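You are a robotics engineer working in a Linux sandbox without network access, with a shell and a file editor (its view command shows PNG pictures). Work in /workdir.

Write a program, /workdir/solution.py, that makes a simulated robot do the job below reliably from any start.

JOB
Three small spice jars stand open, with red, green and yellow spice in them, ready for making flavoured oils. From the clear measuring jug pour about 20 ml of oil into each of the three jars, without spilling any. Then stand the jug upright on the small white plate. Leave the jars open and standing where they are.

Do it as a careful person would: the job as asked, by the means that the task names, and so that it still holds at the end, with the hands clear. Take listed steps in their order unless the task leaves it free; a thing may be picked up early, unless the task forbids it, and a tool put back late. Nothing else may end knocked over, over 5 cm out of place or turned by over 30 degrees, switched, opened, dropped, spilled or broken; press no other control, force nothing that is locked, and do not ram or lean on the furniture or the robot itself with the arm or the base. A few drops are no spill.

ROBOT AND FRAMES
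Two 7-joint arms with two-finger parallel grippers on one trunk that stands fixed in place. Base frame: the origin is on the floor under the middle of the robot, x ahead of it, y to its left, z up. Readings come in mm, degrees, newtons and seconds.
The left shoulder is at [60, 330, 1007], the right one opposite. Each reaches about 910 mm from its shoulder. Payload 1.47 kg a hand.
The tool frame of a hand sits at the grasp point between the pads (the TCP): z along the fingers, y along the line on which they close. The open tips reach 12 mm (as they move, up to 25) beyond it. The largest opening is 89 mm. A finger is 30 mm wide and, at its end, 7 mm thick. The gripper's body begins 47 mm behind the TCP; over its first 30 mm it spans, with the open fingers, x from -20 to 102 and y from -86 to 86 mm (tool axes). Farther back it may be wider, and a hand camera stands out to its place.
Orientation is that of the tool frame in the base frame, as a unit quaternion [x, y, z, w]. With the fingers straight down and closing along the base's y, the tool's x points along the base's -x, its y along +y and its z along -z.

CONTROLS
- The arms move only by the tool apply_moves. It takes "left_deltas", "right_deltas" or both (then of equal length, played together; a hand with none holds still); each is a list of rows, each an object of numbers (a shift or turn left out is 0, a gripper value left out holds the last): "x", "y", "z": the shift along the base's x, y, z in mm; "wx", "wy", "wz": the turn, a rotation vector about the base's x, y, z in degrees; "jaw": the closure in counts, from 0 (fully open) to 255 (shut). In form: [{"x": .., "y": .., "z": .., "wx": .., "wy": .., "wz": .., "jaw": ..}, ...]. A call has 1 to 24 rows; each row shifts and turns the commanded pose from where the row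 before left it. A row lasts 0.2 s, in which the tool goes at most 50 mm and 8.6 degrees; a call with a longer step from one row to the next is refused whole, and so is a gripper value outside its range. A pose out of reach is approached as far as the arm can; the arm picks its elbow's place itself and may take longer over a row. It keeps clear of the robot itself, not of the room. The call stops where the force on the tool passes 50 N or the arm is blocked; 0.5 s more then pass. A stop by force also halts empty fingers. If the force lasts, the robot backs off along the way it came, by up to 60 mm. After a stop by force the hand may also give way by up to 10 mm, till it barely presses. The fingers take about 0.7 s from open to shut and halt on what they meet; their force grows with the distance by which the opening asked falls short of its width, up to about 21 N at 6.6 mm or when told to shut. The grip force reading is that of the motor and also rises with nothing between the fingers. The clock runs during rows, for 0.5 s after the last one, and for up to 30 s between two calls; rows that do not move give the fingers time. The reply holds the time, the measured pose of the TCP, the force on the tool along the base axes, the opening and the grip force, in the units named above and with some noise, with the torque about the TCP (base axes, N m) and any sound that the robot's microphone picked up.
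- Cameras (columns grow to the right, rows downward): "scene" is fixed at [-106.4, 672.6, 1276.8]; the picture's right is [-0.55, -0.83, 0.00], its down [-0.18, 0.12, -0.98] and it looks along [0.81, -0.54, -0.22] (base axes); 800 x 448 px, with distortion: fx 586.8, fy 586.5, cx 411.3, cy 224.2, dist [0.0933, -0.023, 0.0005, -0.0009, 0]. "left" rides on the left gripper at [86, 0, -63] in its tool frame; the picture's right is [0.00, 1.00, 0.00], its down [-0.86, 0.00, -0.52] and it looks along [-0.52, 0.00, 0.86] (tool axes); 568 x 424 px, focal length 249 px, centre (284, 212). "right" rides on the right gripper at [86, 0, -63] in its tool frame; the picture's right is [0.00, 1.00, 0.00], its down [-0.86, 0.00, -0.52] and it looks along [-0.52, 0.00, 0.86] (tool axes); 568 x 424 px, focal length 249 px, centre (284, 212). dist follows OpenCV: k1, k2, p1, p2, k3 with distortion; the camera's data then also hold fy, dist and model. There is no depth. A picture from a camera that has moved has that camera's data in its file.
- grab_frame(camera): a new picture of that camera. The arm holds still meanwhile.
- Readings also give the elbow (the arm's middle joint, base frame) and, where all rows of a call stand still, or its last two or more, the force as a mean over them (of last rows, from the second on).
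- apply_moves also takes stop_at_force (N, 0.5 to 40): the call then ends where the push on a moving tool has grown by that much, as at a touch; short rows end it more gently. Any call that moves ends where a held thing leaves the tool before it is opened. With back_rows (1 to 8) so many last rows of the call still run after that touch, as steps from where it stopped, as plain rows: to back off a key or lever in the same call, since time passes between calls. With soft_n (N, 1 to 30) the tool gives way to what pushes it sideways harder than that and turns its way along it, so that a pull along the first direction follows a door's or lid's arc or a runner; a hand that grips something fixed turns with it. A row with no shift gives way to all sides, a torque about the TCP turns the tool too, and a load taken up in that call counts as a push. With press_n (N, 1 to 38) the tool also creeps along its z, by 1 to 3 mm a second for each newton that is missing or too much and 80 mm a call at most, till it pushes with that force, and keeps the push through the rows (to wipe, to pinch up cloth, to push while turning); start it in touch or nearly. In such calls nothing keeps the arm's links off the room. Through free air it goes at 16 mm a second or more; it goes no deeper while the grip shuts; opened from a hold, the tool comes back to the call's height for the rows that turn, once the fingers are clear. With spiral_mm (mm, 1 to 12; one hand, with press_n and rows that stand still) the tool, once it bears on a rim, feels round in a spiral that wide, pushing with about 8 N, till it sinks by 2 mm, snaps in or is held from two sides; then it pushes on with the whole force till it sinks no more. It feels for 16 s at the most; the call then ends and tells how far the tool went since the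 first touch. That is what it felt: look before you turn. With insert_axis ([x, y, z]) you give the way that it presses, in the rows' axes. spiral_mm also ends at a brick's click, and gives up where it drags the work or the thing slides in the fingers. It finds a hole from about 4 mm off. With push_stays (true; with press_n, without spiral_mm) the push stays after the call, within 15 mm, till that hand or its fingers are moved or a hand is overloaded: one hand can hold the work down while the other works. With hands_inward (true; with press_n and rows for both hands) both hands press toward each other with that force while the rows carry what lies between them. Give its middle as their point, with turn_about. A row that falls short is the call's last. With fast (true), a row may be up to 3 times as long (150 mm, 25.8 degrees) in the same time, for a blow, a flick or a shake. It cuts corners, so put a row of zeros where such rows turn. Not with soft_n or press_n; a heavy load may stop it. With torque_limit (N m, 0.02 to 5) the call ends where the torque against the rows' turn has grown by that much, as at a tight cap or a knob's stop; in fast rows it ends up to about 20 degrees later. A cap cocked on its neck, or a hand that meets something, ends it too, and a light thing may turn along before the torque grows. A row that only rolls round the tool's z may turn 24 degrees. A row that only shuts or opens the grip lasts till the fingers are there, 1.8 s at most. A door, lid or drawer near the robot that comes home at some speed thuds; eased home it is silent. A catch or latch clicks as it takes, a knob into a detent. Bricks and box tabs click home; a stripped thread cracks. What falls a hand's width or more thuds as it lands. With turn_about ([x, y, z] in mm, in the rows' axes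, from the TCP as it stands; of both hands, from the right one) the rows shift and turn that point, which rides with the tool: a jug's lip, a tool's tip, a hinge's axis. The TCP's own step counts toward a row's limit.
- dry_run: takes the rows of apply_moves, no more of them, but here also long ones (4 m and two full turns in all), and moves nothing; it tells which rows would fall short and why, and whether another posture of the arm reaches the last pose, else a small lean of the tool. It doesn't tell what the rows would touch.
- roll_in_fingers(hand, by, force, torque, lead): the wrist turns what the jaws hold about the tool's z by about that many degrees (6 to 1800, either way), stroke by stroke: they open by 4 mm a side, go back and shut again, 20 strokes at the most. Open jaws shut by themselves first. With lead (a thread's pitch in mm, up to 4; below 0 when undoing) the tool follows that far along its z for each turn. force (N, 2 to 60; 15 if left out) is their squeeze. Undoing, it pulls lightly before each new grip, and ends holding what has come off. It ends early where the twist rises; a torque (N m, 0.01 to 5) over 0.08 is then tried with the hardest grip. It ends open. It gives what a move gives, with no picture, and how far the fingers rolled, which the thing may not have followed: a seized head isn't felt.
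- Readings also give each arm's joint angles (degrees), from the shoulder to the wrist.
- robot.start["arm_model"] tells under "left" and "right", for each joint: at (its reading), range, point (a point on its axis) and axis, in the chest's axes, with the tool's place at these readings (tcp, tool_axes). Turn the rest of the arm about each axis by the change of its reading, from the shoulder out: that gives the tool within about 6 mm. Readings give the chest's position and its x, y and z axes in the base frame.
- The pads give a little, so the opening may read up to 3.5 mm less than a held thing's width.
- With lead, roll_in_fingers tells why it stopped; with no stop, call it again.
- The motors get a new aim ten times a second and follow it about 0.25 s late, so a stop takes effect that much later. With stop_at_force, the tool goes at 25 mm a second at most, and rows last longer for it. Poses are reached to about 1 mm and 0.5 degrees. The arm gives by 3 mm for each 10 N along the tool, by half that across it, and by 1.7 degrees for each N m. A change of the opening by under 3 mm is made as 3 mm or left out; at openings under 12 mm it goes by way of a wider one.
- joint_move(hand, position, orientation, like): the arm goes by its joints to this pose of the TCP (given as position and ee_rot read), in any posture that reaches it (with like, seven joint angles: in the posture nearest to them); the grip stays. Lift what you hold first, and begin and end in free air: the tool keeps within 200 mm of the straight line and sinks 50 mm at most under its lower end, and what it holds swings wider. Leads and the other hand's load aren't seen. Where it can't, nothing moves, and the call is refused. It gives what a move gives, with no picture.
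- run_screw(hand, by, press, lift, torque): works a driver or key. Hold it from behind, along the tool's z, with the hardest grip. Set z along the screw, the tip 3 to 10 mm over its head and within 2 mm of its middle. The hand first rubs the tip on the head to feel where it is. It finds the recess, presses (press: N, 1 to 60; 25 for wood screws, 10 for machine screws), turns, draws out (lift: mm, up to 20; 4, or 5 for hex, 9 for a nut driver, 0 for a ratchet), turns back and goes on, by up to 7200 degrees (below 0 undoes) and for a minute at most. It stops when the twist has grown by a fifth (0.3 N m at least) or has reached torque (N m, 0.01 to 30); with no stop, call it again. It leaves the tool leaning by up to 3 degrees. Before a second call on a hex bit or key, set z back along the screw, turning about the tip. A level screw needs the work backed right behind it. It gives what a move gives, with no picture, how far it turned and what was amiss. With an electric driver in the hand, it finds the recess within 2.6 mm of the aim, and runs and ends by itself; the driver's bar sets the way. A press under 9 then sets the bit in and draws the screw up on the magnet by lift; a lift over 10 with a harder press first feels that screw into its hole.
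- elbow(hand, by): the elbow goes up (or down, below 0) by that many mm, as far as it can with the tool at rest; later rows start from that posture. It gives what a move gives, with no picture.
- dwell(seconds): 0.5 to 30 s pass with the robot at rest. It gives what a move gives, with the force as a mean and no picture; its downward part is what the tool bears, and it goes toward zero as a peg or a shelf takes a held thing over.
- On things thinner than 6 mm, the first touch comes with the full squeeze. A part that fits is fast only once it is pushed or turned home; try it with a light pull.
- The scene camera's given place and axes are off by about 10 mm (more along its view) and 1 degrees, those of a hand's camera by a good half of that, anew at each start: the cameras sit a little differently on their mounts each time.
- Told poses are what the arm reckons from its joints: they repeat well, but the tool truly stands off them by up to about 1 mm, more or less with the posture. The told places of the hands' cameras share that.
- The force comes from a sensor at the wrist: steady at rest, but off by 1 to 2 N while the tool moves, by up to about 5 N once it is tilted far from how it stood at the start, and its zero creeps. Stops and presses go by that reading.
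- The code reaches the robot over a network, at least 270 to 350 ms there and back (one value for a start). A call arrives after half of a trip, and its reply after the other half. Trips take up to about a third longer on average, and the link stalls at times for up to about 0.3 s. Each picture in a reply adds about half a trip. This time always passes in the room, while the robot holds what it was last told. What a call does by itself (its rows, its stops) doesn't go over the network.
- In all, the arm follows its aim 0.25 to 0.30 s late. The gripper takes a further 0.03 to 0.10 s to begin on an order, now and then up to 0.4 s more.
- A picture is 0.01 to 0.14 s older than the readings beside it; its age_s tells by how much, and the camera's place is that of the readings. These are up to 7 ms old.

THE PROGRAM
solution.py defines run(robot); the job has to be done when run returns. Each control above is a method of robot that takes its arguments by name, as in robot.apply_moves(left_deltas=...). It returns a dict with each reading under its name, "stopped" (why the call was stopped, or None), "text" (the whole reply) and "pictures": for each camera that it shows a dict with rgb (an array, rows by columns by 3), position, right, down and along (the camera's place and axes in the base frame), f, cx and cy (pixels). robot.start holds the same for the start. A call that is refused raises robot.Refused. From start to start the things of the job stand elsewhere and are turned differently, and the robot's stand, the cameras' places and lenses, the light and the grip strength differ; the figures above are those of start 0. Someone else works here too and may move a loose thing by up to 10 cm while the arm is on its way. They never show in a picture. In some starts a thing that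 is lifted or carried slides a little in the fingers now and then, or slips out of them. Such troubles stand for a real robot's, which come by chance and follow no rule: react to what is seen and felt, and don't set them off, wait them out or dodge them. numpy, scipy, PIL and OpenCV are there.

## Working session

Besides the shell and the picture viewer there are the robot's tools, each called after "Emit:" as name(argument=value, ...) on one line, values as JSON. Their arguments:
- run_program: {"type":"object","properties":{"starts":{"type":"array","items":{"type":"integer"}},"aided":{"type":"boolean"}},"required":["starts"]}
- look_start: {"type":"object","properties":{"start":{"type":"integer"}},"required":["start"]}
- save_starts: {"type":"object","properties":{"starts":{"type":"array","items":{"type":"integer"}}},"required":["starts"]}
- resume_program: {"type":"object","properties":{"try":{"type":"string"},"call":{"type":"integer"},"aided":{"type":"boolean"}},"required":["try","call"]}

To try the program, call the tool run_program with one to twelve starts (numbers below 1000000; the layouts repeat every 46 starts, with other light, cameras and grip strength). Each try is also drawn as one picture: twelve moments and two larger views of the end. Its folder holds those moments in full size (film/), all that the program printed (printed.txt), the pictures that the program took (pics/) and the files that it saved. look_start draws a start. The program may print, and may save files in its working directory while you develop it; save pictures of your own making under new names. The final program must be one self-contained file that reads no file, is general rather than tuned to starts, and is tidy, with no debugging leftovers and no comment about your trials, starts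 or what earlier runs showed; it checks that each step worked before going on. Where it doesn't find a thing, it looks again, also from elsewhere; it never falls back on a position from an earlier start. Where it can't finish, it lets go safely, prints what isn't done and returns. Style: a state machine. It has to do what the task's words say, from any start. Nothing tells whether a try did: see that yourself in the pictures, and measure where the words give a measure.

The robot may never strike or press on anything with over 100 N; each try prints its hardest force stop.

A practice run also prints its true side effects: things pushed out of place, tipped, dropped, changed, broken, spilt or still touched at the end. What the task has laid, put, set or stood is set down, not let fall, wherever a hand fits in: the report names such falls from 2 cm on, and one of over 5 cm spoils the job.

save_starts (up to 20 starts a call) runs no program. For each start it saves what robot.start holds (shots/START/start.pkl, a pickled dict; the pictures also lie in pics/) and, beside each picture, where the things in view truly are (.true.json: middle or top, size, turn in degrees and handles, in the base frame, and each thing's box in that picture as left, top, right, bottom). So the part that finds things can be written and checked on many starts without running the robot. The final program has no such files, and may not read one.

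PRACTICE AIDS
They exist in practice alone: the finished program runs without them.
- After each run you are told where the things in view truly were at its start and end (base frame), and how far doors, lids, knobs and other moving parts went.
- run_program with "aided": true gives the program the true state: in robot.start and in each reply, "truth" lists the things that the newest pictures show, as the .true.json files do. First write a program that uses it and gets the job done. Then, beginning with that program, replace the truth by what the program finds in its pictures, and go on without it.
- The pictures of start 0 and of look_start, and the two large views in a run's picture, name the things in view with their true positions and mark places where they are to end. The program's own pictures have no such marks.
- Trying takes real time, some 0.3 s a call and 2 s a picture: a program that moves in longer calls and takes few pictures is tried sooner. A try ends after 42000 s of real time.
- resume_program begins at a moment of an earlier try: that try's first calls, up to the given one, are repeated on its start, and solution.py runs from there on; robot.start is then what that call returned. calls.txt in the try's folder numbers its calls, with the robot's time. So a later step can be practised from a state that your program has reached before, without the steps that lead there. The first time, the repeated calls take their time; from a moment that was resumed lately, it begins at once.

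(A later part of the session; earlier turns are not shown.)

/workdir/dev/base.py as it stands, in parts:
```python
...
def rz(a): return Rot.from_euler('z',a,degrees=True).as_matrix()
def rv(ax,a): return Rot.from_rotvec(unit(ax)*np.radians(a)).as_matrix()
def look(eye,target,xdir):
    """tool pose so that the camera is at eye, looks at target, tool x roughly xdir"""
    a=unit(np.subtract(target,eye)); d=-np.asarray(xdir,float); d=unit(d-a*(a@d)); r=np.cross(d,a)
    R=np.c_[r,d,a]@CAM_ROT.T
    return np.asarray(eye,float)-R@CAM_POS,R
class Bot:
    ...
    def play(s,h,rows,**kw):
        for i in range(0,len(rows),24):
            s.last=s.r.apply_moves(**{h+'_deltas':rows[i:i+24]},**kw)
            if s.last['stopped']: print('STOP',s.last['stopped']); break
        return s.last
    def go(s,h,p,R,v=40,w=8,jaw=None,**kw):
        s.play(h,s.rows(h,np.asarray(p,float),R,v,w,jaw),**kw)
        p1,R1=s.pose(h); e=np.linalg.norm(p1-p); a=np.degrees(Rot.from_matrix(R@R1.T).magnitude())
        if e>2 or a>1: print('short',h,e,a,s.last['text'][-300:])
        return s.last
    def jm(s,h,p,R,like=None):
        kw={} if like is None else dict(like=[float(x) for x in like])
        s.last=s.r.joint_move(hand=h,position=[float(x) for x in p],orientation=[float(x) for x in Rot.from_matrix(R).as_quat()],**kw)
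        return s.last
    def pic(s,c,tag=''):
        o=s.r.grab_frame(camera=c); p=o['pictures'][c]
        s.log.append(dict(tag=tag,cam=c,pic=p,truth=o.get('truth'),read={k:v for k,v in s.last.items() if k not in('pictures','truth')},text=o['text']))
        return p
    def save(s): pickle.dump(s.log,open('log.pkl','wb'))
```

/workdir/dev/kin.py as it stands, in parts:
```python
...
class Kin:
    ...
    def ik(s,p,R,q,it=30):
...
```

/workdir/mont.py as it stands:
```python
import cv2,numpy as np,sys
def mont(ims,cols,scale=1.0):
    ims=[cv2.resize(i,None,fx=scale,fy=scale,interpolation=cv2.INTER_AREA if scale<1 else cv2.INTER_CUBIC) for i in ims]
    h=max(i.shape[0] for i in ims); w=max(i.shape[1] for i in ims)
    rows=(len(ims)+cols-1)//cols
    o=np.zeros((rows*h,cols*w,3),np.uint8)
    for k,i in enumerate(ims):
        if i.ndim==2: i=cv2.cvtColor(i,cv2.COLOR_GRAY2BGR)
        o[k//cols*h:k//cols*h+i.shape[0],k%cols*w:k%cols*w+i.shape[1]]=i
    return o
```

View /workdir/runs/004_start0/film.png

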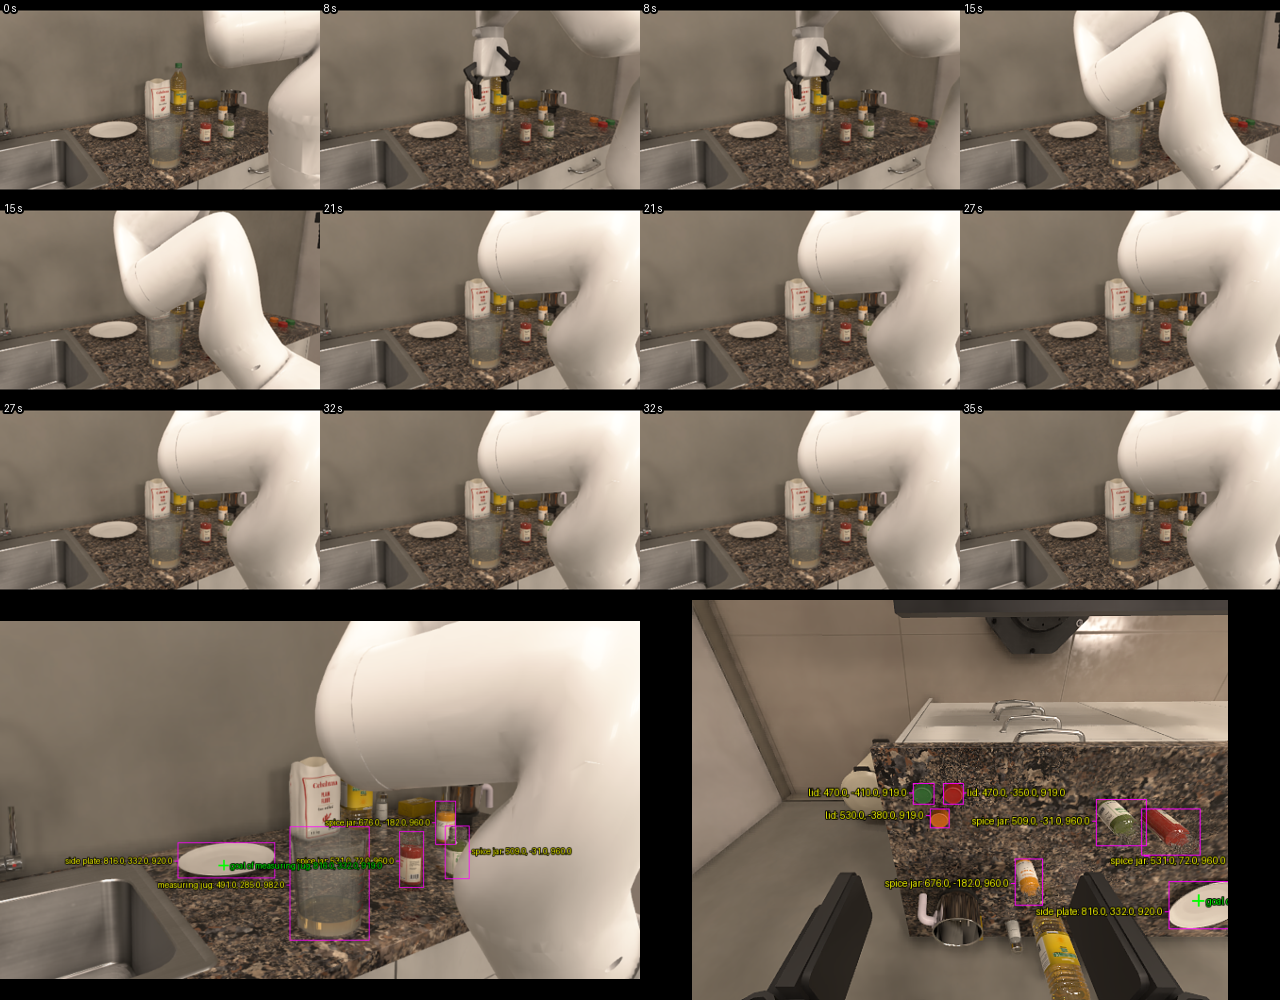

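```bash
cd /workdir; cat > dev/e2.py <<'E'
def thing(T,n): return [t for t in T if n in t['name']]
def run(robot):
    b=Bot(robot); T=robot.start['truth']
    jug=thing(T,'jug')[0]
    Rj=rz(jug['yaw']); oj=np.array(jug['centre'])-16*Rj[:,0]; oj[2]=910
    pp=np.radians(30); sg=-1
    tz=np.array([0,sg*np.cos(pp),-np.sin(pp)]); tx=np.array([0,sg*np.sin(pp),np.cos(pp)])
    Rg=np.c_[tx,np.cross(tz,tx),tz]; pg=np.array([96,0,92.])
    def rep(tag):
        o=robot.dwell(seconds=1.0); b.last=o; p=b.pic('right',tag); t=thing(b.log[-1]['truth'],'jug')
        P,R=b.pose('left'); RJ=R@Rg.T; O=P-RJ@pg
        print(tag,o['time'],o['left_mean force'],o['left_torque'],o['left_grip_width'],o['left_finger_force'],'exp',(O+RJ@[16,0,72.5]).round(1),(O+RJ@[96,0,80]).round(1),np.degrees(np.arccos(min(1,RJ[2,2]))).round(2),t and {k:v for k,v in t[0].items() if k not in('name','size')}, [l for l in o['text'].split('\n') if 'sound' in l])
    p=oj+Rj@pg; R=Rj@Rg
    jar=np.array([664,57,1010.])
    # observer calibration views
    for eye,t,x in [([480,-60,1230],[600,0,910],[-1,0,0]),([520,-150,1200],[640,30,910],[-1,-1,0]),([570,-10,1170],[664,57,980],[-1,-0.5,0]),([560,-90,1100],[664,57,1000],[-1,-1.3,0])]:
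        b.go('right',*look(eye,t,x)); b.pic('right','cal')
    b.jm('left',p-R[:,2]*60+[0,0,120],R)
    b.go('left',p-R[:,2]*60,R,jaw=150); print(b.last['left_grip_width'],b.last['left_joint angles'])
    b.go('left',p,R,v=15); b.pic('left','pre')
    b.play('left',[{'jaw':255}]); rep('grip'); b.pic('left','grip')
    b.go('left',p+[0,0,20],R,v=8); rep('lift'); b.pic('left','lift')
    b.go('left',p+[0,0,140],R,v=20); rep('lift2')
    tip=np.array([-71,0,145.])
    yaw=80
    def pose(th,tp):
        RJ=rz(yaw)@rv([0,1,0],-th); return tp+RJ@(pg-tip),RJ@Rg
    b.go('left',*pose(0,jar+[0,0,185]),v=20,w=4); rep('over')
    for th,h in [(20,160),(40,115),(55,70),(65,35),(68,20)]:
        b.go('left',*pose(th,jar+[0,0,h]),v=15,w=3); rep('t%d'%th)
    for th in np.arange(69,82,1.0):
        b.go('left',*pose(th,jar+[0,0,20]),v=15,w=1); rep('t%d'%th)
    b.pic('left','pour')
    for i in range(2): rep('hold')
    b.go('left',*pose(68,jar+[0,0,20]),v=15,w=3); rep('back')
    for th,h in [(55,70),(40,115),(20,160),(0,185)]:
        b.go('left',*pose(th,jar+[0,0,h]),v=15,w=3)
    rep('end'); b.pic('left','end')
    b.save()
E
cat dev/base.py dev/e2.py > solution.py
```

```text
(no output)
```

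Emit:
run_program(starts=[7], aided=true)

```text
start 7: the program ran to its end; ended at 127 s after 95 calls; force stops 0; side effects: spilled 32 ml or g; spilled 32 ml, and the words allow no drop; measuring jug is still touched; something was spilt; picture: runs/005_start7/film.png
truly, at the start (base frame, mm): measuring jug middle [559.0, 371.0, 982.0], turned 115.0 degrees; spice jar middle [490.0, 171.0, 960.0], turned 155.0 degrees; spice jar middle [664.0, 57.0, 960.0], turned -154.0 degrees; spice jar middle [773.0, -42.0, 960.0], turned -170.0 degrees; side plate middle [821.0, 362.0, 920.0], turned -174.0 degrees
truly, at the end (base frame, mm): measuring jug middle [691.0, 141.0, 1118.0], turned 81.0 degrees; spice jar middle [490.0, 171.0, 960.0], turned 155.0 degrees; spice jar middle [664.0, 57.0, 960.0], turned -154.0 degrees; spice jar middle [773.0, -42.0, 960.0], turned -170.0 degrees; side plate middle [821.0, 362.0, 920.0], turned -174.0 degrees; bag of flour middle [900.0, 172.0, 1004.0], turned -84.0 degrees; lid middle [910.0, 32.0, 1177.0], turned -100.0 degrees; sunflower oil bottle middle [910.0, 32.0, 1046.0], turned -100.0 degrees; clean steel grinder jar middle [762.0, -249.0, 969.0], turned -110.0 degrees; salt shaker middle [920.0, -68.0, 954.0], turned -90.0 degrees; butter pack middle [920.0, -208.0, 930.0], turned -86.0 degrees; lid middle [530.0, -380.0, 919.0], turned -90.0 degrees
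truly, parts that move: top back counter drawer slides from 0 (shut) to 475 (open) mm: 0 at the start, 0 to 0 on the way, 0 at the end; tap spout turns from 0 (shut) to 60 (open) degrees: 0 at the start, 0 to 0 on the way, 0 at the end
[[693.0, 160.0, 1175.0]]} []
t76 88.0 [2.31, 0.75, -0.69] [-0.09, 0.29, -0.01] 10.0 28.1 exp [ 679.5  147.2 1096.5] [ 681.5  158.9 1175.9] 76.2 {'centre': [692.0, 148.0, 1096.0], 'yaw': 85.0, 'tilt': 78, 'foot_top_z': [995.0, 1196.0], 'handles': [[692.0, 157.0, 1176.0]]} []
t77 91.6 [2.43, 0.71, -0.65] [-0.08, 0.3, 0.01] 10.0 27.7 exp [ 679.8  145.2 1098.6] [ 681.6  156.2 1178.1] 76.67 {'centre': [692.0, 146.0, 1098.0], 'yaw': 86.0, 'tilt': 79, 'foot_top_z': [997.0, 1198.0], 'handles': [[692.0, 155.0, 1178.0]]} []
t78 95.3 [2.31, 0.69, -0.71] [-0.08, 0.25, 0.0] 10.0 27.8 exp [ 680.   145.  1100.1] [ 681.7  154.1 1179.9] 78.05 {'centre': [692.0, 146.0, 1099.0], 'yaw': 86.0, 'tilt': 80, 'foot_top_z': [1000.0, 1198.0], 'handles': [[692.0, 153.0, 1180.0]]} []
t79 98.8 [2.33, 0.76, -0.56] [-0.09, 0.26, 0.01] 10.0 27.9 exp [ 679.3  143.7 1101.7] [ 680.6  151.5 1181.6] 79.03 {'centre': [692.0, 145.0, 1101.0], 'yaw': 88.0, 'tilt': 81, 'foot_top_z': [1003.0, 1199.0], 'handles': [[691.0, 150.0, 1181.0]]} []
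t80 102.2 [2.36, 0.71, -0.43] [-0.09, 0.28, 0.0] 10.0 28.1 exp [ 678.6  142.2 1102.7] [ 679.7  148.3 1182.8] 80.16 {'centre': [691.0, 143.0, 1102.0], 'yaw': 89.0, 'tilt': 82, 'foot_top_z': [1005.0, 1199.0], 'handles': [[690.0, 147.0, 1183.0]]} []
t81 105.8 [2.41, 0.64, -0.36] [-0.09, 0.26, 0.01] 10.0 28.0 exp [ 679.1  140.6 1105. ] [ 679.8  146.  1185.2] 80.79 {'centre': [692.0, 142.0, 1104.0], 'yaw': 91.0, 'tilt': 83, 'foot_top_z': [1008.0, 1201.0], 'handles': [[690.0, 145.0, 1185.0]]} []
hold 108.6 [2.42, 0.62, -0.33] [-0.09, 0.28, 0.03] 10.0 28.0 exp [ 679.1  140.7 1105.1] [ 679.8  146.1 1185.3] 80.79 {'centre': [692.0, 142.0, 1104.0], 'yaw': 91.0, 'tilt': 83, 'foot_top_z': [1008.0, 1201.0], 'handles': [[690.0, 145.0, 1185.0]]} []
hold 110.9 [2.39, 0.62, -0.33] [-0.09, 0.27, 0.02] 10.0 28.1 exp [ 679.1  140.7 1105.1] [ 679.8  146.1 1185.3] 80.79 {'centre': [692.0, 142.0, 1104.0], 'yaw': 91.0, 'tilt': 83, 'foot_top_z': [1008.0, 1201.0], 'handles': [[690.0, 145.0, 1185.0]]} []
back 115.1 [2.33, 0.63, -0.36] [-0.06, 0.27, 0.02] 10.0 28.4 exp [ 680.9  155.8 1083.1] [ 685.   178.2 1160.1] 68.2 {'centre': [693.0, 156.0, 1082.0], 'yaw': 83.0, 'tilt': 70, 'foot_top_z': [975.0, 1189.0], 'handles': [[695.0, 177.0, 1160.0]]} []
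end 126.0 [2.21, -0.05, -0.88] [0.17, 0.28, -0.06] 10.0 28.3 exp [ 679.   142.8 1121.8] [ 693.   221.6 1129.6] 0.27 {'centre': [691.0, 141.0, 1118.0], 'yaw': 81.0, 'tilt': 2, 'foot_top_z': [1042.0, 1195.0], 'handles': [[703.0, 220.0, 1129.0]]} []
```

```bash
cd /workdir; head -12 runs/005_start7/printed.txt | cut -c1-270; python3 -c "
from mont import *
import pickle
L=pickle.load(open('runs/005_start7/log.pkl','rb'))
def im(l):
    i=l['pic']['rgb'][::-1,::-1,::-1].copy(); cv2.putText(i,l['cam']+l['tag'],(5,415),0,0.8,(0,255,255),2); return i
cv2.imwrite('v/a.png',mont([im(l) for l in L if (l['cam']=='left' and l['tag']!='end') or l['tag'] in('lift2','t68','t75','end') or l is L[2]],3,1.1))
"
```

```text
short right 87.21113719694087 11.833229094033978 out of reach, approached as far as the arm can: row 2 (row 2: joint 7 at its end (1 is at the shoulder); short by 19.0 mm and 3.0 degrees)
right joints allow a turn about the tool's z of: [350.0, 0.0]
chest position: [0.0, -0.1, 1007.0]
chest axes: [[1.0, 0.0, 0.0], [0.0, 1.0, 0.0], [0.0, 0.0, 1.0]]
36.7 [-38.9, -39.4, 32.7, 168.2, 3.3, -11.2, 20.1]
grip 22.1 [1.45, 0.97, 4.06] [-0.54, 0.06, -0.02] 10.0 28.0 exp [560.3 370.4 985.5] [526.4 443.  991.5] 1.11 {'centre': [571.0, 375.0, 983.0], 'yaw': 116.0, 'tilt': 0, 'foot_top_z': [910.0, 1056.0], 'handles': [[536.0, 448.0, 991.0]]} []
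short left 1.81330435827057 1.38863750775601 h: 88.7
right_finger_force: 0.0
right_joint angles: [-27.7, 72.2, 111.1, 84.1, -74.8, 81.7, -168.5]
right_elbow: [325.1, -413.9, 1113.8]
left joints allow a turn about the tool's z of: [300.0, -220.0]
chest position: [0.0, -0.1, 1007.0]
```

View /workdir/v/a.png

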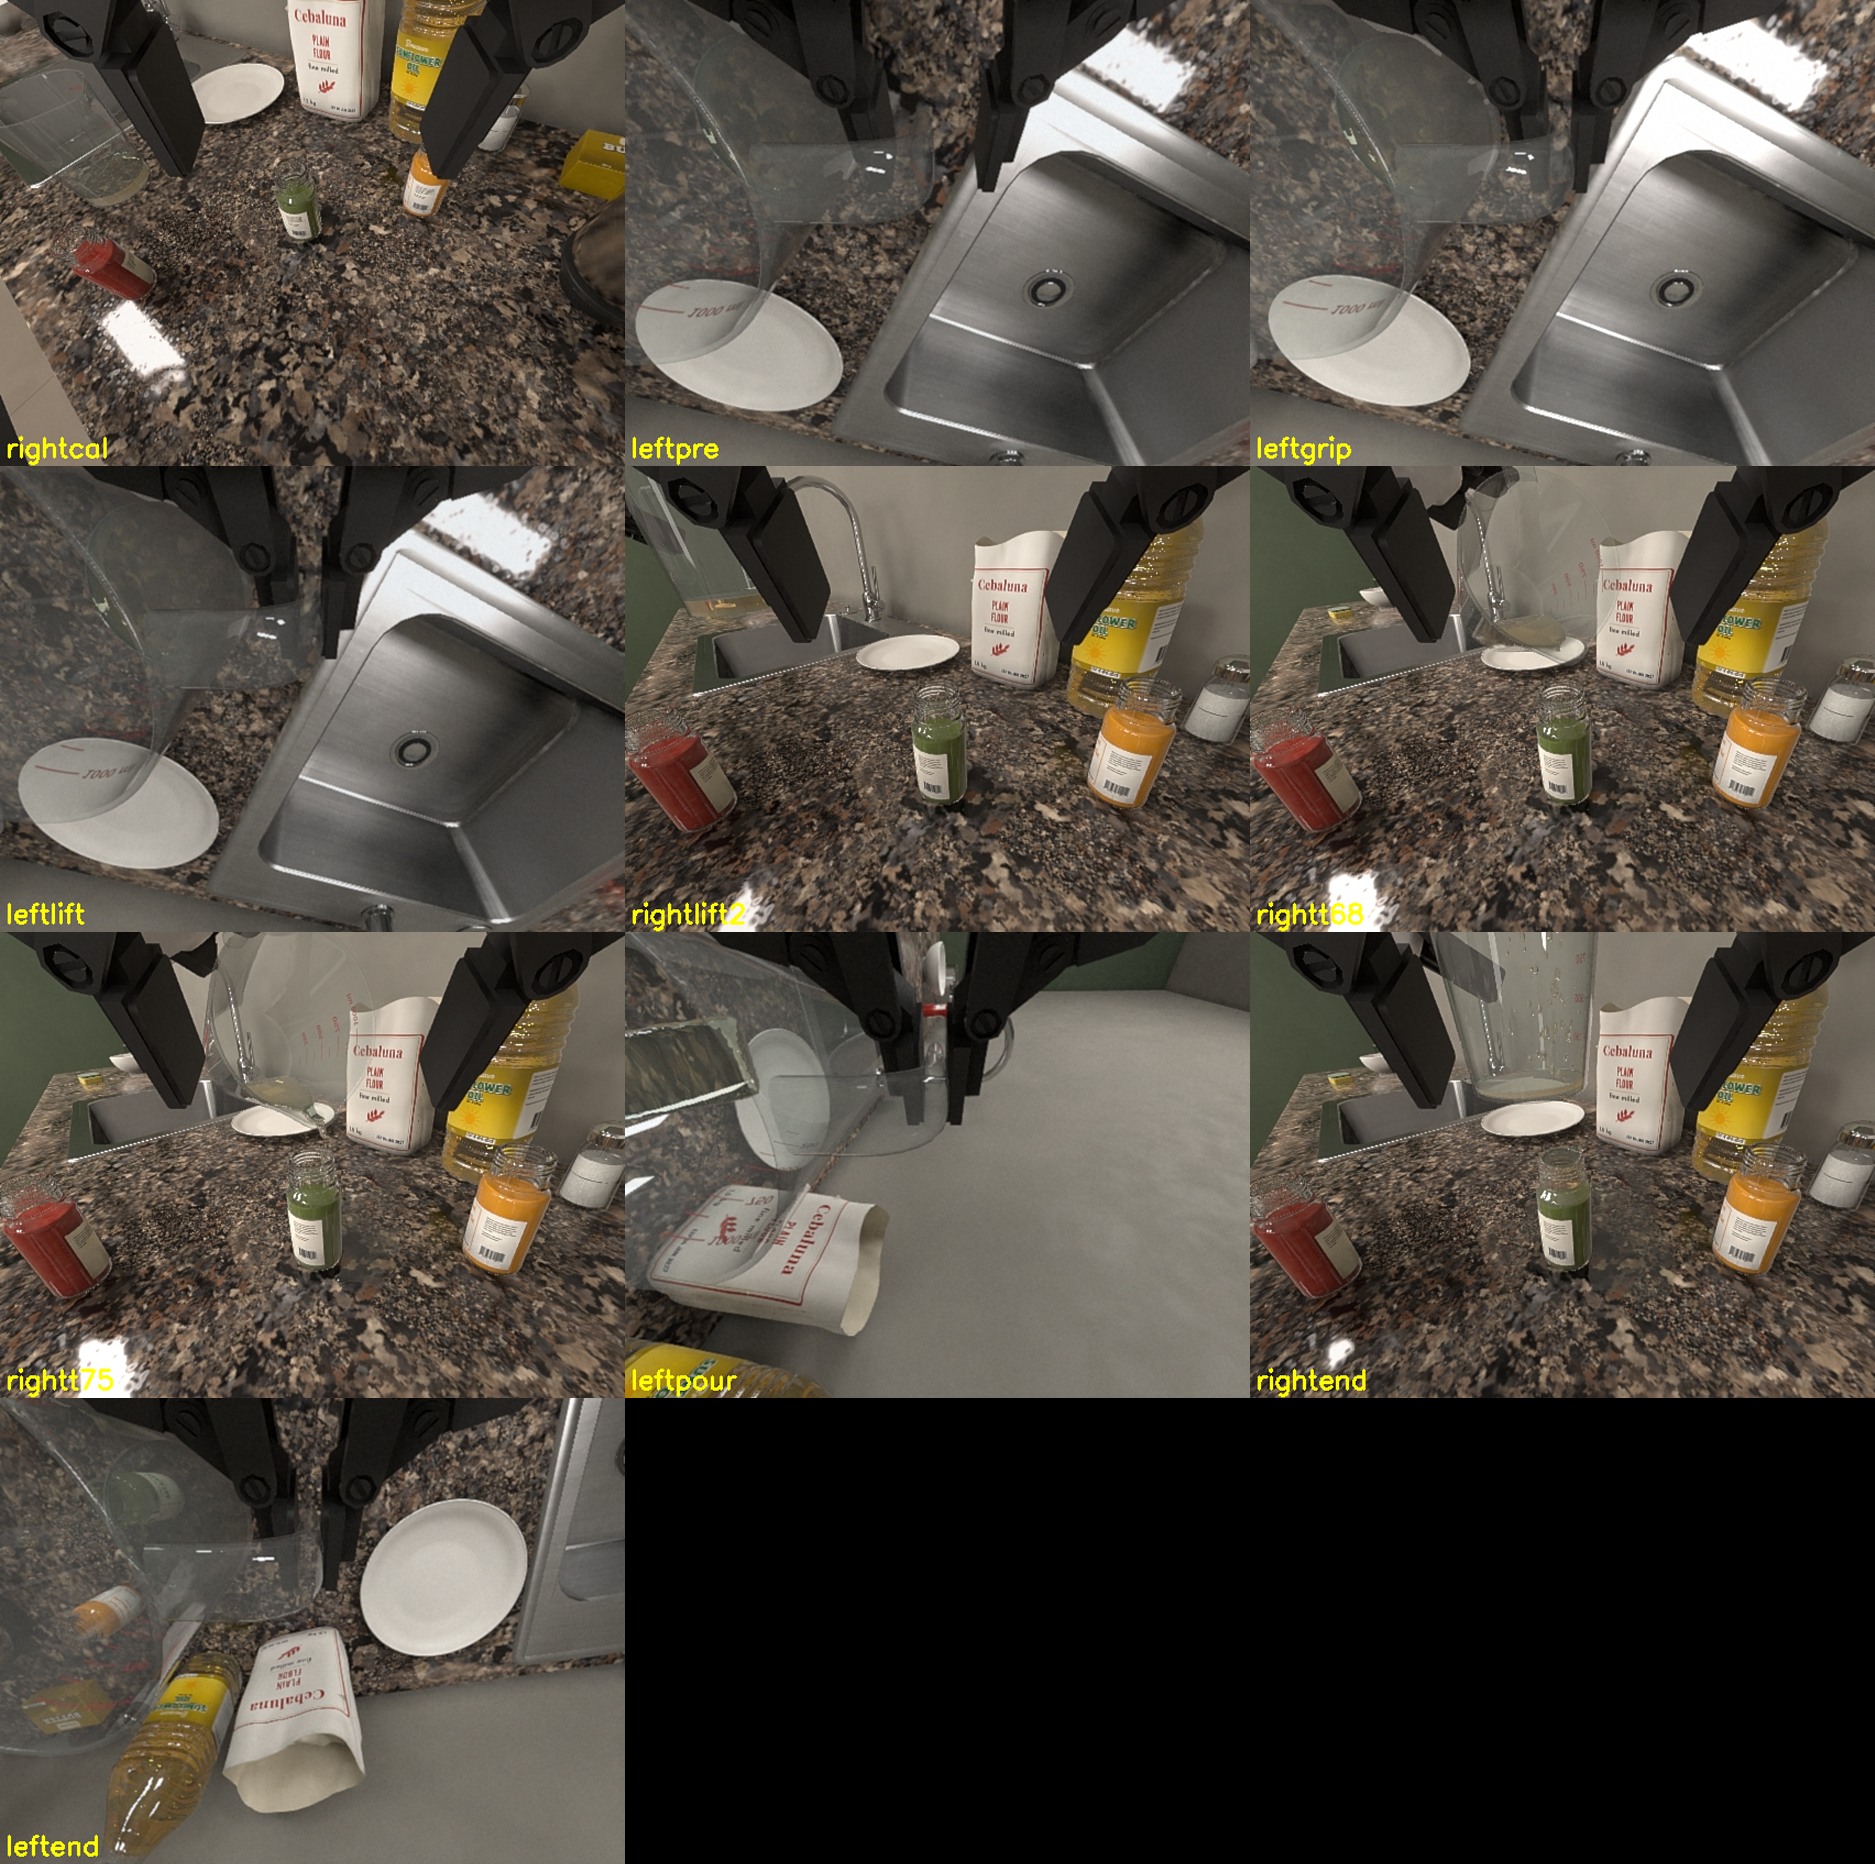

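```bash
cd /workdir; grep -E "^(grip|lift|lift2|over|t[0-9]+) " runs/005_start7/printed.txt | head -16| sed "s/'foot_top_z'.*handles'//; s/'centre'://" | cut -c1-230; python3 -c "
from mont import *
import pickle
L=pickle.load(open('runs/005_start7/log.pkl','rb'))
def im(l):
    i=cv2.resize(l['pic']['rgb'][::-1,::-1,::-1][120:270,225:325],None,fx=3.2,fy=3.2,interpolation=cv2.INTER_CUBIC); cv2.putText(i,l['tag'],(5,25),0,0.8,(0,255,255),2); return i
K=[l for l in L if l['cam']=='right' and l['tag'] in ['t%d'%t for t in range(70,80)]+['t81','back']]
cv2.imwrite('v/a.png',mont([im(l) for l in K],6))
print([(t['name'],t['centre'],t['size'],t['yaw']) for t in L[-1]['truth']][5:])
"
```

```text
grip 22.1 [1.45, 0.97, 4.06] [-0.54, 0.06, -0.02] 10.0 28.0 exp [560.3 370.4 985.5] [526.4 443.  991.5] 1.11 { [571.0, 375.0, 983.0], 'yaw': 116.0, 'tilt': 0, : [[536.0, 448.0, 991.0]]} []
lift 26.6 [1.8, 0.83, -1.78] [0.1, 0.38, 0.0] 10.0 27.9 exp [ 558.   371.9 1000. ] [ 524.3  444.3 1009.3] 1.35 { [569.0, 377.0, 996.0], 'yaw': 116.0, 'tilt': 4, : [[534.0, 449.0, 1008.0]]} []
lift2 31.8 [1.97, 0.82, -1.74] [0.11, 0.39, 0.01] 10.0 27.9 exp [ 559.1  370.6 1122.1] [ 525.3  443.2 1129.1] 0.53 { [570.0, 376.0, 1119.0], 'yaw': 116.0, 'tilt': 2, : [[535.0, 448.0, 1129.0]]} []
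over 38.0 [2.23, -0.04, -1.65] [0.28, 0.31, -0.06] 10.0 27.9 exp [ 679.6  144.  1123.3] [ 693.1  222.9 1130.7] 0.09 { [691.0, 142.0, 1120.0], 'yaw': 81.0, 'tilt': 2, : [[703.0, 221.0, 1130.0]]} []
t20 42.5 [2.2, 0.34, -1.62] [0.18, 0.3, -0.04] 10.0 27.9 exp [ 682.1  161.  1131. ] [ 695.3  232.4 1165.5] 20.07 { [694.0, 160.0, 1128.0], 'yaw': 81.0, 'tilt': 22, : [[706.0, 231.0, 1165.0]]} []
t40 47.0 [2.25, 0.51, -1.55] [0.08, 0.3, -0.03] 10.0 28.1 exp [ 683.6  168.7 1125.4] [ 693.3  224.5 1182.5] 39.89 { [696.0, 169.0, 1123.0], 'yaw': 82.0, 'tilt': 42, : [[704.0, 223.0, 1182.0]]} []
t55 51.6 [2.37, 0.63, -1.4] [0.0, 0.31, -0.02] 10.0 28.1 exp [ 683.5  164.4 1109.2] [ 690.4  203.4 1179.1] 55.14 { [696.0, 165.0, 1107.0], 'yaw': 82.0, 'tilt': 57, : [[701.0, 202.0, 1179.0]]} []
t65 55.6 [2.37, 0.7, -1.29] [-0.06, 0.31, 0.0] 10.0 28.1 exp [ 681.3  157.4 1093.8] [ 686.1  184.  1169.4] 65.0 { [694.0, 158.0, 1092.0], 'yaw': 83.0, 'tilt': 67, : [[696.0, 183.0, 1169.0]]} []
t68 59.2 [2.23, 0.72, -1.21] [-0.07, 0.3, 0.01] 10.0 27.5 exp [ 681.5  155.6 1082.7] [ 685.   178.4 1159.7] 67.98 { [694.0, 156.0, 1082.0], 'yaw': 84.0, 'tilt': 70, : [[695.0, 177.0, 1160.0]]} []
t69 63.0 [2.36, 0.67, -1.36] [-0.06, 0.29, 0.0] 10.0 27.8 exp [ 680.8  153.7 1085.2] [ 685.1  175.2 1162.5] 68.77 { [693.0, 155.0, 1084.0], 'yaw': 83.0, 'tilt': 71, : [[696.0, 174.0, 1162.0]]} []
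t70 66.7 [2.38, 0.7, -1.31] [-0.07, 0.28, -0.01] 10.0 28.3 exp [ 680.9  154.1 1087.2] [ 684.6  173.9 1165. ] 70.1 { [693.0, 155.0, 1086.0], 'yaw': 83.0, 'tilt': 72, : [[695.0, 172.0, 1165.0]]} []
t71 70.2 [2.41, 0.74, -1.21] [-0.08, 0.29, 0.0] 10.0 28.5 exp [ 681.   151.9 1088.9] [ 684.1  170.7 1167. ] 70.92 { [693.0, 153.0, 1088.0], 'yaw': 84.0, 'tilt': 73, : [[694.0, 169.0, 1167.0]]} []
t72 73.8 [2.33, 0.67, -1.06] [-0.07, 0.29, 0.0] 10.0 27.4 exp [ 681.2  152.1 1090.1] [ 683.9  169.2 1168.5] 72.2 { [693.0, 153.0, 1089.0], 'yaw': 85.0, 'tilt': 74, : [[694.0, 168.0, 1168.0]]} []
t73 77.2 [2.46, 0.78, -1.02] [-0.08, 0.28, 0.0] 10.0 27.8 exp [ 680.5  149.9 1092.2] [ 683.6  166.2 1170.8] 72.74 { [693.0, 151.0, 1091.0], 'yaw': 84.0, 'tilt': 75, : [[694.0, 165.0, 1171.0]]} []
t74 81.0 [2.41, 0.71, -0.98] [-0.08, 0.3, 0.01] 10.0 28.4 exp [ 680.1  149.1 1093.4] [ 682.6  163.6 1172.4] 74.12 { [692.0, 150.0, 1092.0], 'yaw': 85.0, 'tilt': 76, : [[693.0, 162.0, 1172.0]]} []
t75 84.5 [2.27, 0.69, -0.87] [-0.08, 0.26, 0.01] 10.0 27.8 exp [ 679.8  148.4 1095.8] [ 682.2  161.4 1175. ] 75.17 { [692.0, 149.0, 1095.0], 'yaw': 85.0, 'tilt': 77, : [[693.0, 160.0, 1175.0]]} []
[('bag of flour', [900.0, 172.0, 1004.0], [121.0, 81.0, 188.0], -84.0), ('lid', [910.0, 32.0, 1177.0], [37.0, 37.0, 18.0], -100.0), ('sunflower oil bottle', [910.0, 32.0, 1046.0], [80.0, 80.0, 273.0], -100.0), ('clean steel grinder jar', [762.0, -249.0, 969.0], [156.0, 111.0, 118.0], -110.0), ('salt shaker', [920.0, -68.0, 954.0], [42.0, 42.0, 88.0], -90.0), ('butter pack', [920.0, -208.0, 930.0], [100.0, 62.0, 40.0], -86.0), ('lid', [470.0, -350.0, 919.0], [39.0, 39.0, 18.0], -90.0), ('lid', [530.0, -380.0, 919.0], [39.0, 39.0, 18.0], -90.0)]
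```

View /workdir/v/a.png

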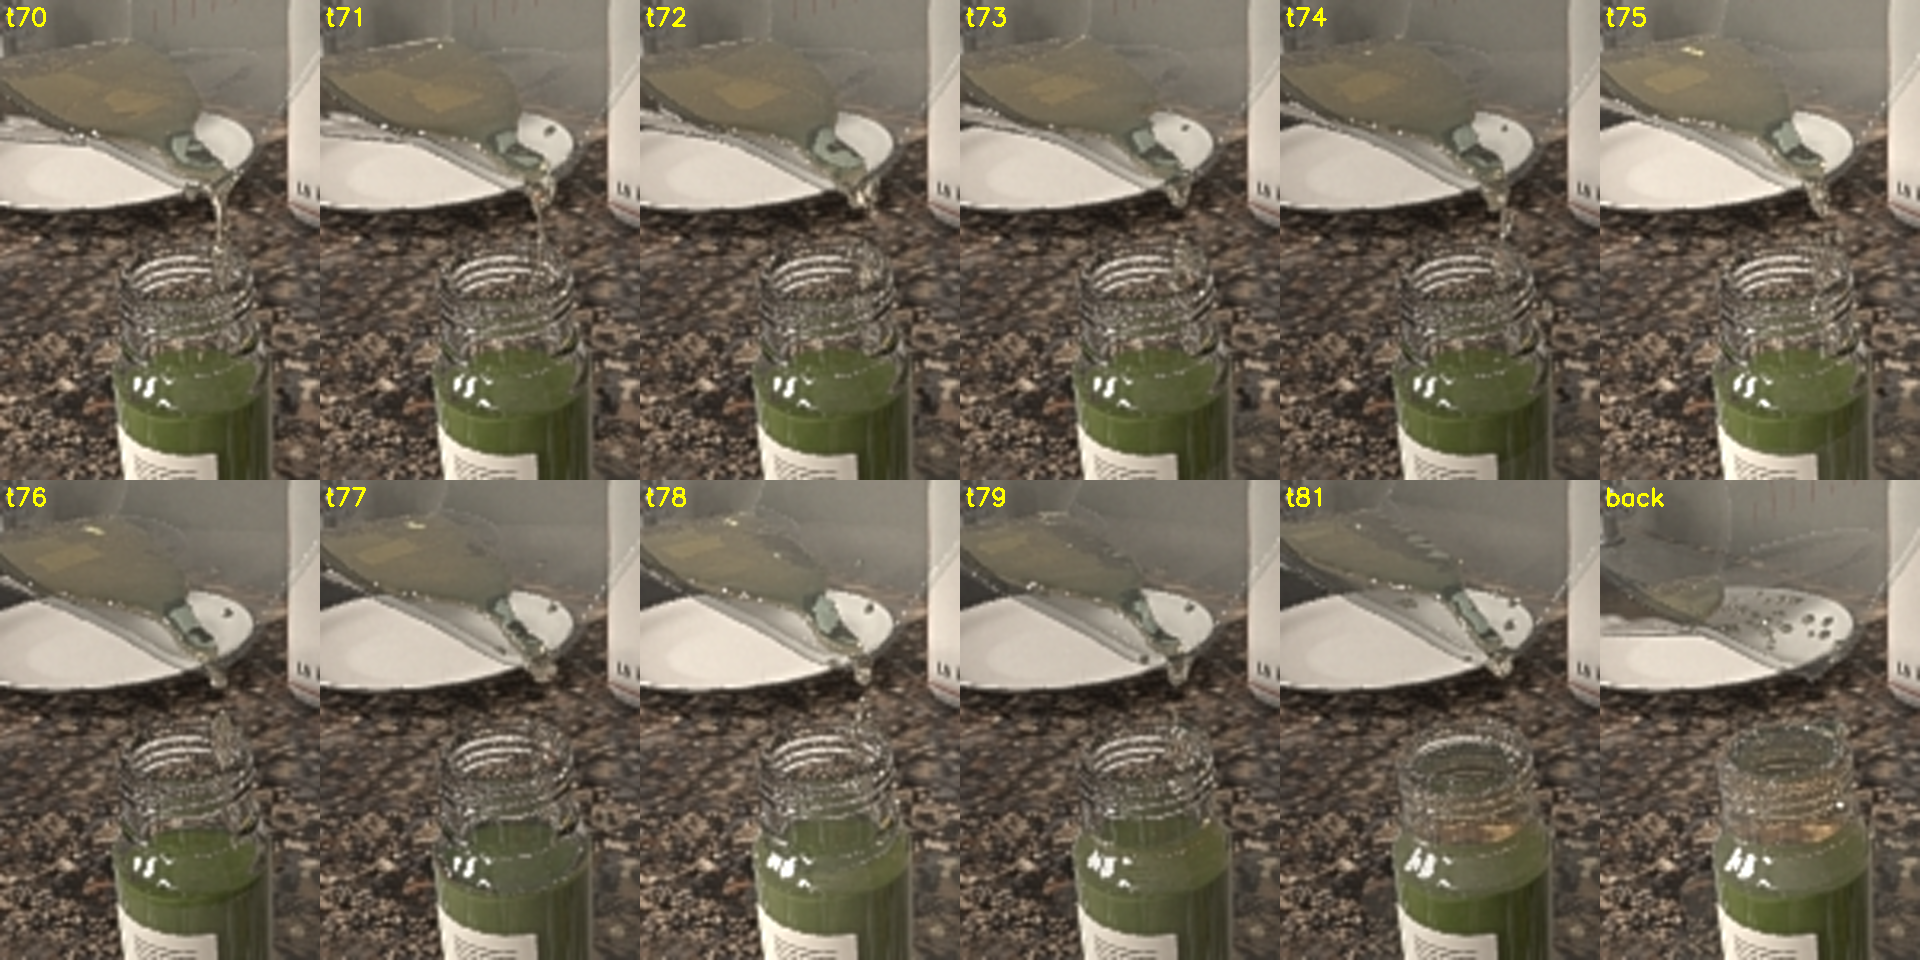

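```bash
cd /workdir
cat > dev/e3.py <<'E'
def run(robot):
    L=[]
    for i in range(90):
        o=robot.dwell(seconds=3); L.append([o['time']]+o['left_mean force']+o['right_mean force']+o['left_torque']+o['right_torque'])
    np.save('f.npy',np.array(L))
E
cat dev/base.py dev/e3.py > solution.py
```

```text
(no output)
```

Emit:
run_program(starts=[0,7], aided=true)

```text
start 0: the program ran to its end; ended at 342 s after 90 calls; force stops 0; side effects: none; picture: runs/006_start0/film.png
truly, at the start (base frame, mm): measuring jug middle [491.0, 285.0, 982.0], turned -51.0 degrees; spice jar middle [531.0, 72.0, 960.0], turned 152.0 degrees; spice jar middle [509.0, -31.0, 960.0], turned -105.0 degrees; spice jar middle [676.0, -182.0, 960.0], turned -81.0 degrees; side plate middle [816.0, 332.0, 920.0], turned 37.0 degrees; lid middle [470.0, -350.0, 919.0], turned -90.0 degrees; lid middle [470.0, -410.0, 919.0], turned -90.0 degrees; lid middle [530.0, -380.0, 919.0], turned -90.0 degrees
truly, at the end (base frame, mm): measuring jug middle [491.0, 285.0, 982.0], turned -51.0 degrees; spice jar middle [531.0, 72.0, 960.0], turned 152.0 degrees; spice jar middle [509.0, -31.0, 960.0], turned -105.0 degrees; spice jar middle [676.0, -182.0, 960.0], turned -81.0 degrees; side plate middle [816.0, 332.0, 920.0], turned 37.0 degrees; lid middle [470.0, -350.0, 919.0], turned -90.0 degrees; lid middle [470.0, -410.0, 919.0], turned -90.0 degrees; lid middle [530.0, -380.0, 919.0], turned -90.0 degrees

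start 7: the program ran to its end; ended at 346 s after 90 calls; force stops 0; side effects: none; picture: runs/006_start7/film.png
truly, at the start (base frame, mm): measuring jug middle [559.0, 371.0, 982.0], turned 115.0 degrees; spice jar middle [490.0, 171.0, 960.0], turned 155.0 degrees; spice jar middle [664.0, 57.0, 960.0], turned -154.0 degrees; spice jar middle [773.0, -42.0, 960.0], turned -170.0 degrees; side plate middle [821.0, 362.0, 920.0], turned -174.0 degrees
truly, at the end (base frame, mm): measuring jug middle [559.0, 371.0, 982.0], turned 115.0 degrees; spice jar middle [490.0, 171.0, 960.0], turned 155.0 degrees; spice jar middle [664.0, 57.0, 960.0], turned -154.0 degrees; spice jar middle [773.0, -42.0, 960.0], turned -170.0 degrees; side plate middle [821.0, 362.0, 920.0], turned -174.0 degrees
```

```bash
cd /workdir; python3 -c "import matplotlib; print(matplotlib.__version__)"; cat >> mont.py <<'E'
def plot(series,path,size=(1200,500),dots=False):
    W,H=size; im=np.full((H,W,3),255,np.uint8)
    xs=np.concatenate([s[0] for s in series]); ys=np.concatenate([s[1] for s in series])
    x0,x1,y0,y1=xs.min(),xs.max(),ys.min(),ys.max()
    f=lambda x,y:np.c_[60+(np.asarray(x)-x0)/(x1-x0)*(W-80),H-30-(np.asarray(y)-y0)/(y1-y0)*(H-50)].astype(np.int32)
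    for y in np.linspace(y0,y1,9):
        p=f([x0,x1],[y,y]); cv2.line(im,tuple(p[0]),tuple(p[1]),(220,220,220)); cv2.putText(im,'%.3g'%y,(2,p[0,1]),0,.4,(0,0,0))
    for x in np.linspace(x0,x1,11):
        p=f([x,x],[y0,y1]); cv2.line(im,tuple(p[0]),tuple(p[1]),(220,220,220)); cv2.putText(im,'%.4g'%x,(p[0,0]-10,H-10),0,.4,(0,0,0))
    C=[(200,0,0),(0,0,220),(0,150,0),(0,0,0),(200,0,200),(0,170,220),(170,170,0),(120,120,120)]
    for k,s in enumerate(series):
        p=f(*s[:2])
        if dots:
            for q in p: cv2.circle(im,tuple(q),2,C[k%8],-1)
        else: cv2.polylines(im,[p],False,C[k%8],1,cv2.LINE_AA)
    cv2.imwrite(path,im)
E
python3 -c "
from mont import *
S=[];F=[]
for s in (0,7):
    f=np.load(f'runs/006_start{s}/f.npy'); F.append(f[:,1:7])
    for k in (3,6,1): S.append((f[:,0],f[:,k]))
F=np.hstack(F)
for lag in (1,2,3,4,6,8,16,32): print(lag*3.8, np.sqrt(((F[lag:]-F[:-lag])**2).mean(0)).round(3), np.sqrt(((F[lag:]-F[:-lag])**2).mean()).round(3))
plot(S,'v/a.png')
"
```

```text
3.8 [0.02  0.021 0.023 0.016 0.018 0.016 0.018 0.016 0.02  0.026 0.029 0.024] 0.021
7.6 [0.028 0.028 0.033 0.025 0.028 0.023 0.026 0.024 0.03  0.033 0.043 0.038] 0.03
11.399999999999999 [0.032 0.031 0.039 0.032 0.035 0.029 0.033 0.03  0.036 0.037 0.052 0.048] 0.037
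15.2 [0.036 0.034 0.045 0.036 0.042 0.034 0.038 0.035 0.041 0.039 0.06  0.056] 0.042
22.799999999999997 [0.041 0.044 0.052 0.043 0.054 0.043 0.049 0.043 0.05  0.047 0.073 0.072] 0.052
30.4 [0.045 0.049 0.057 0.05  0.065 0.051 0.058 0.051 0.06  0.054 0.082 0.085] 0.06
60.8 [0.066 0.078 0.075 0.08  0.087 0.077 0.088 0.088 0.093 0.051 0.107 0.1  ] 0.084
121.6 [0.053 0.125 0.129 0.136 0.127 0.121 0.112 0.129 0.139 0.048 0.179 0.155] 0.126Traceback (most recent call last):
  File "<string>", line 1, in <module>
    import matplotlib; print(matplotlib.__version__)
    ^^^^^^^^^^^^^^^^^
ModuleNotFoundError: No module named 'matplotlib'
```

View /workdir/v/a.png

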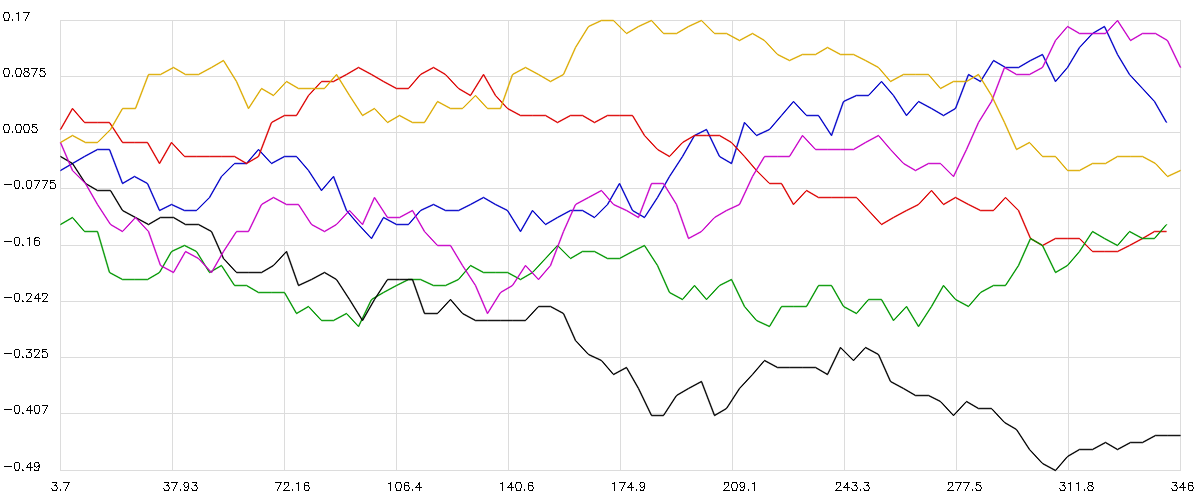

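```bash
cd /workdir
cat > dev/e4c.py <<'E'
def thing(T,n): return [t for t in T if n in t['name']]
pp=np.radians(30); sg=-1
tz=np.array([0,sg*np.cos(pp),-np.sin(pp)]); tx=np.array([0,sg*np.sin(pp),np.cos(pp)])
Rg=rv([0,1,0],1.5)@np.c_[tx,np.cross(tz,tx),tz]; pg=np.array([96.5,0,88.])-13*tz
tip=np.array([-71,0,145.]); jar=np.array([664,57,1010.]); yaw=80
def pose(th,tp):
    RJ=rz(yaw)@rv([0,1,0],-th); return tp+RJ@(pg-tip),RJ@Rg
def rep(b,tag,sec=1.0):
    o=b.r.dwell(seconds=sec); b.last=o; p=b.pic('right',tag); t=thing(b.log[-1]['truth'],'jug')
    P,R=b.pose('left'); RJ=R@Rg.T; O=P-RJ@pg
    print(tag,o['time'],o['left_mean force'][2],o['left_grip_width'],'exp',(O+RJ@[16,0,72.5]).round(1),(O+RJ@[96,0,80]).round(1),np.degrees(np.arccos(min(1,RJ[2,2]))).round(2),t and [t[0][k] for k in ('centre','handles','yaw','tilt')])
E
cat > dev/e4.py <<'E'
def run(robot):
    b=Bot(robot); T=robot.start['truth']; K=Kin(robot.start,'left')
    jug=thing(T,'jug')[0]
    Rj=rz(jug['yaw']); oj=np.array(jug['centre'])-16*Rj[:,0]; oj[2]=910
    p=oj+Rj@pg; R=Rj@Rg
    for eye,t,x in [([480,-60,1230],[600,0,910],[-1,0,0]),([520,-150,1200],[640,30,910],[-1,-0.4,0]),([570,-10,1170],[664,57,980],[-1,0.5,0])]:
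        b.go('right',*look(eye,t,x)); b.pic('right','cal')
    b.go('right',*look([570,-130,1230],[664,57,1020],[-1,0,0]))
    b.jm('right',*look([620,-70,1160],[664,57,1020],[0,0,1])); b.pic('right','cal'); print(b.last['right_joint angles'])
    q,ok=K.ik(p-R[:,2]*60+[0,0,120],R,np.radians([-10, -39.4, 10, 168.2, 3.3, -11.2, 20.1])); t0=b.last['time']
    b.jm('left',p-R[:,2]*60+[0,0,120],R,np.degrees(q)); print(ok,np.degrees(q).round(1),b.last['left_joint angles'],b.last['time']-t0)
    b.go('left',p-R[:,2]*60,R,jaw=175); q,ok=K.ik(p-R[:,2]*60,R,q); print(b.last['left_grip_width'],b.last['left_joint angles'],np.degrees(q).round(1))
    b.go('left',p,R,v=15); rep(b,'pre')
    b.play('left',[{'jaw':255}]); rep(b,'grip')
    b.go('left',p+[0,0,30],R,v=8); rep(b,'lift')
    b.go('left',p+[0,0,140],R,v=20); rep(b,'lift2')
    b.go('left',*pose(0,jar+[0,0,185]),v=20,w=4); rep(b,'over')
    for th,h in [(20,160),(40,115),(55,70),(62,30),(66,12)]:
        b.go('left',*pose(th,jar+[0,0,h]),v=15,w=3); rep(b,'t%d'%th)
    P,R=b.pose('left'); ta=[float(x) for x in jar+[0,0,12]-P]; ax=-rz(yaw)[:,1]
    for th in np.arange(66.4,74,0.4):
        P,R=b.pose('left'); ta=[float(x) for x in jar+[0,0,12]-P]
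        b.play('left',[dict(zip(['wx','wy','wz'],map(float,ax*0.4)))],turn_about=ta); b.pic('right','q%.1f'%th); rep(b,'t%.1f'%th,0.5)
    for i in range(8): rep(b,'hold',2)
    b.go('left',*pose(66,jar+[0,0,12]),v=15,w=3); rep(b,'back')
    for th,h in [(55,70),(40,115),(20,160),(0,185)]:
        b.go('left',*pose(th,jar+[0,0,h]),v=15,w=3)
    rep(b,'end')
    b.save()
E
cat dev/base.py dev/kin.py dev/e4c.py dev/e4.py > solution.py
```

```text
(no output)
```

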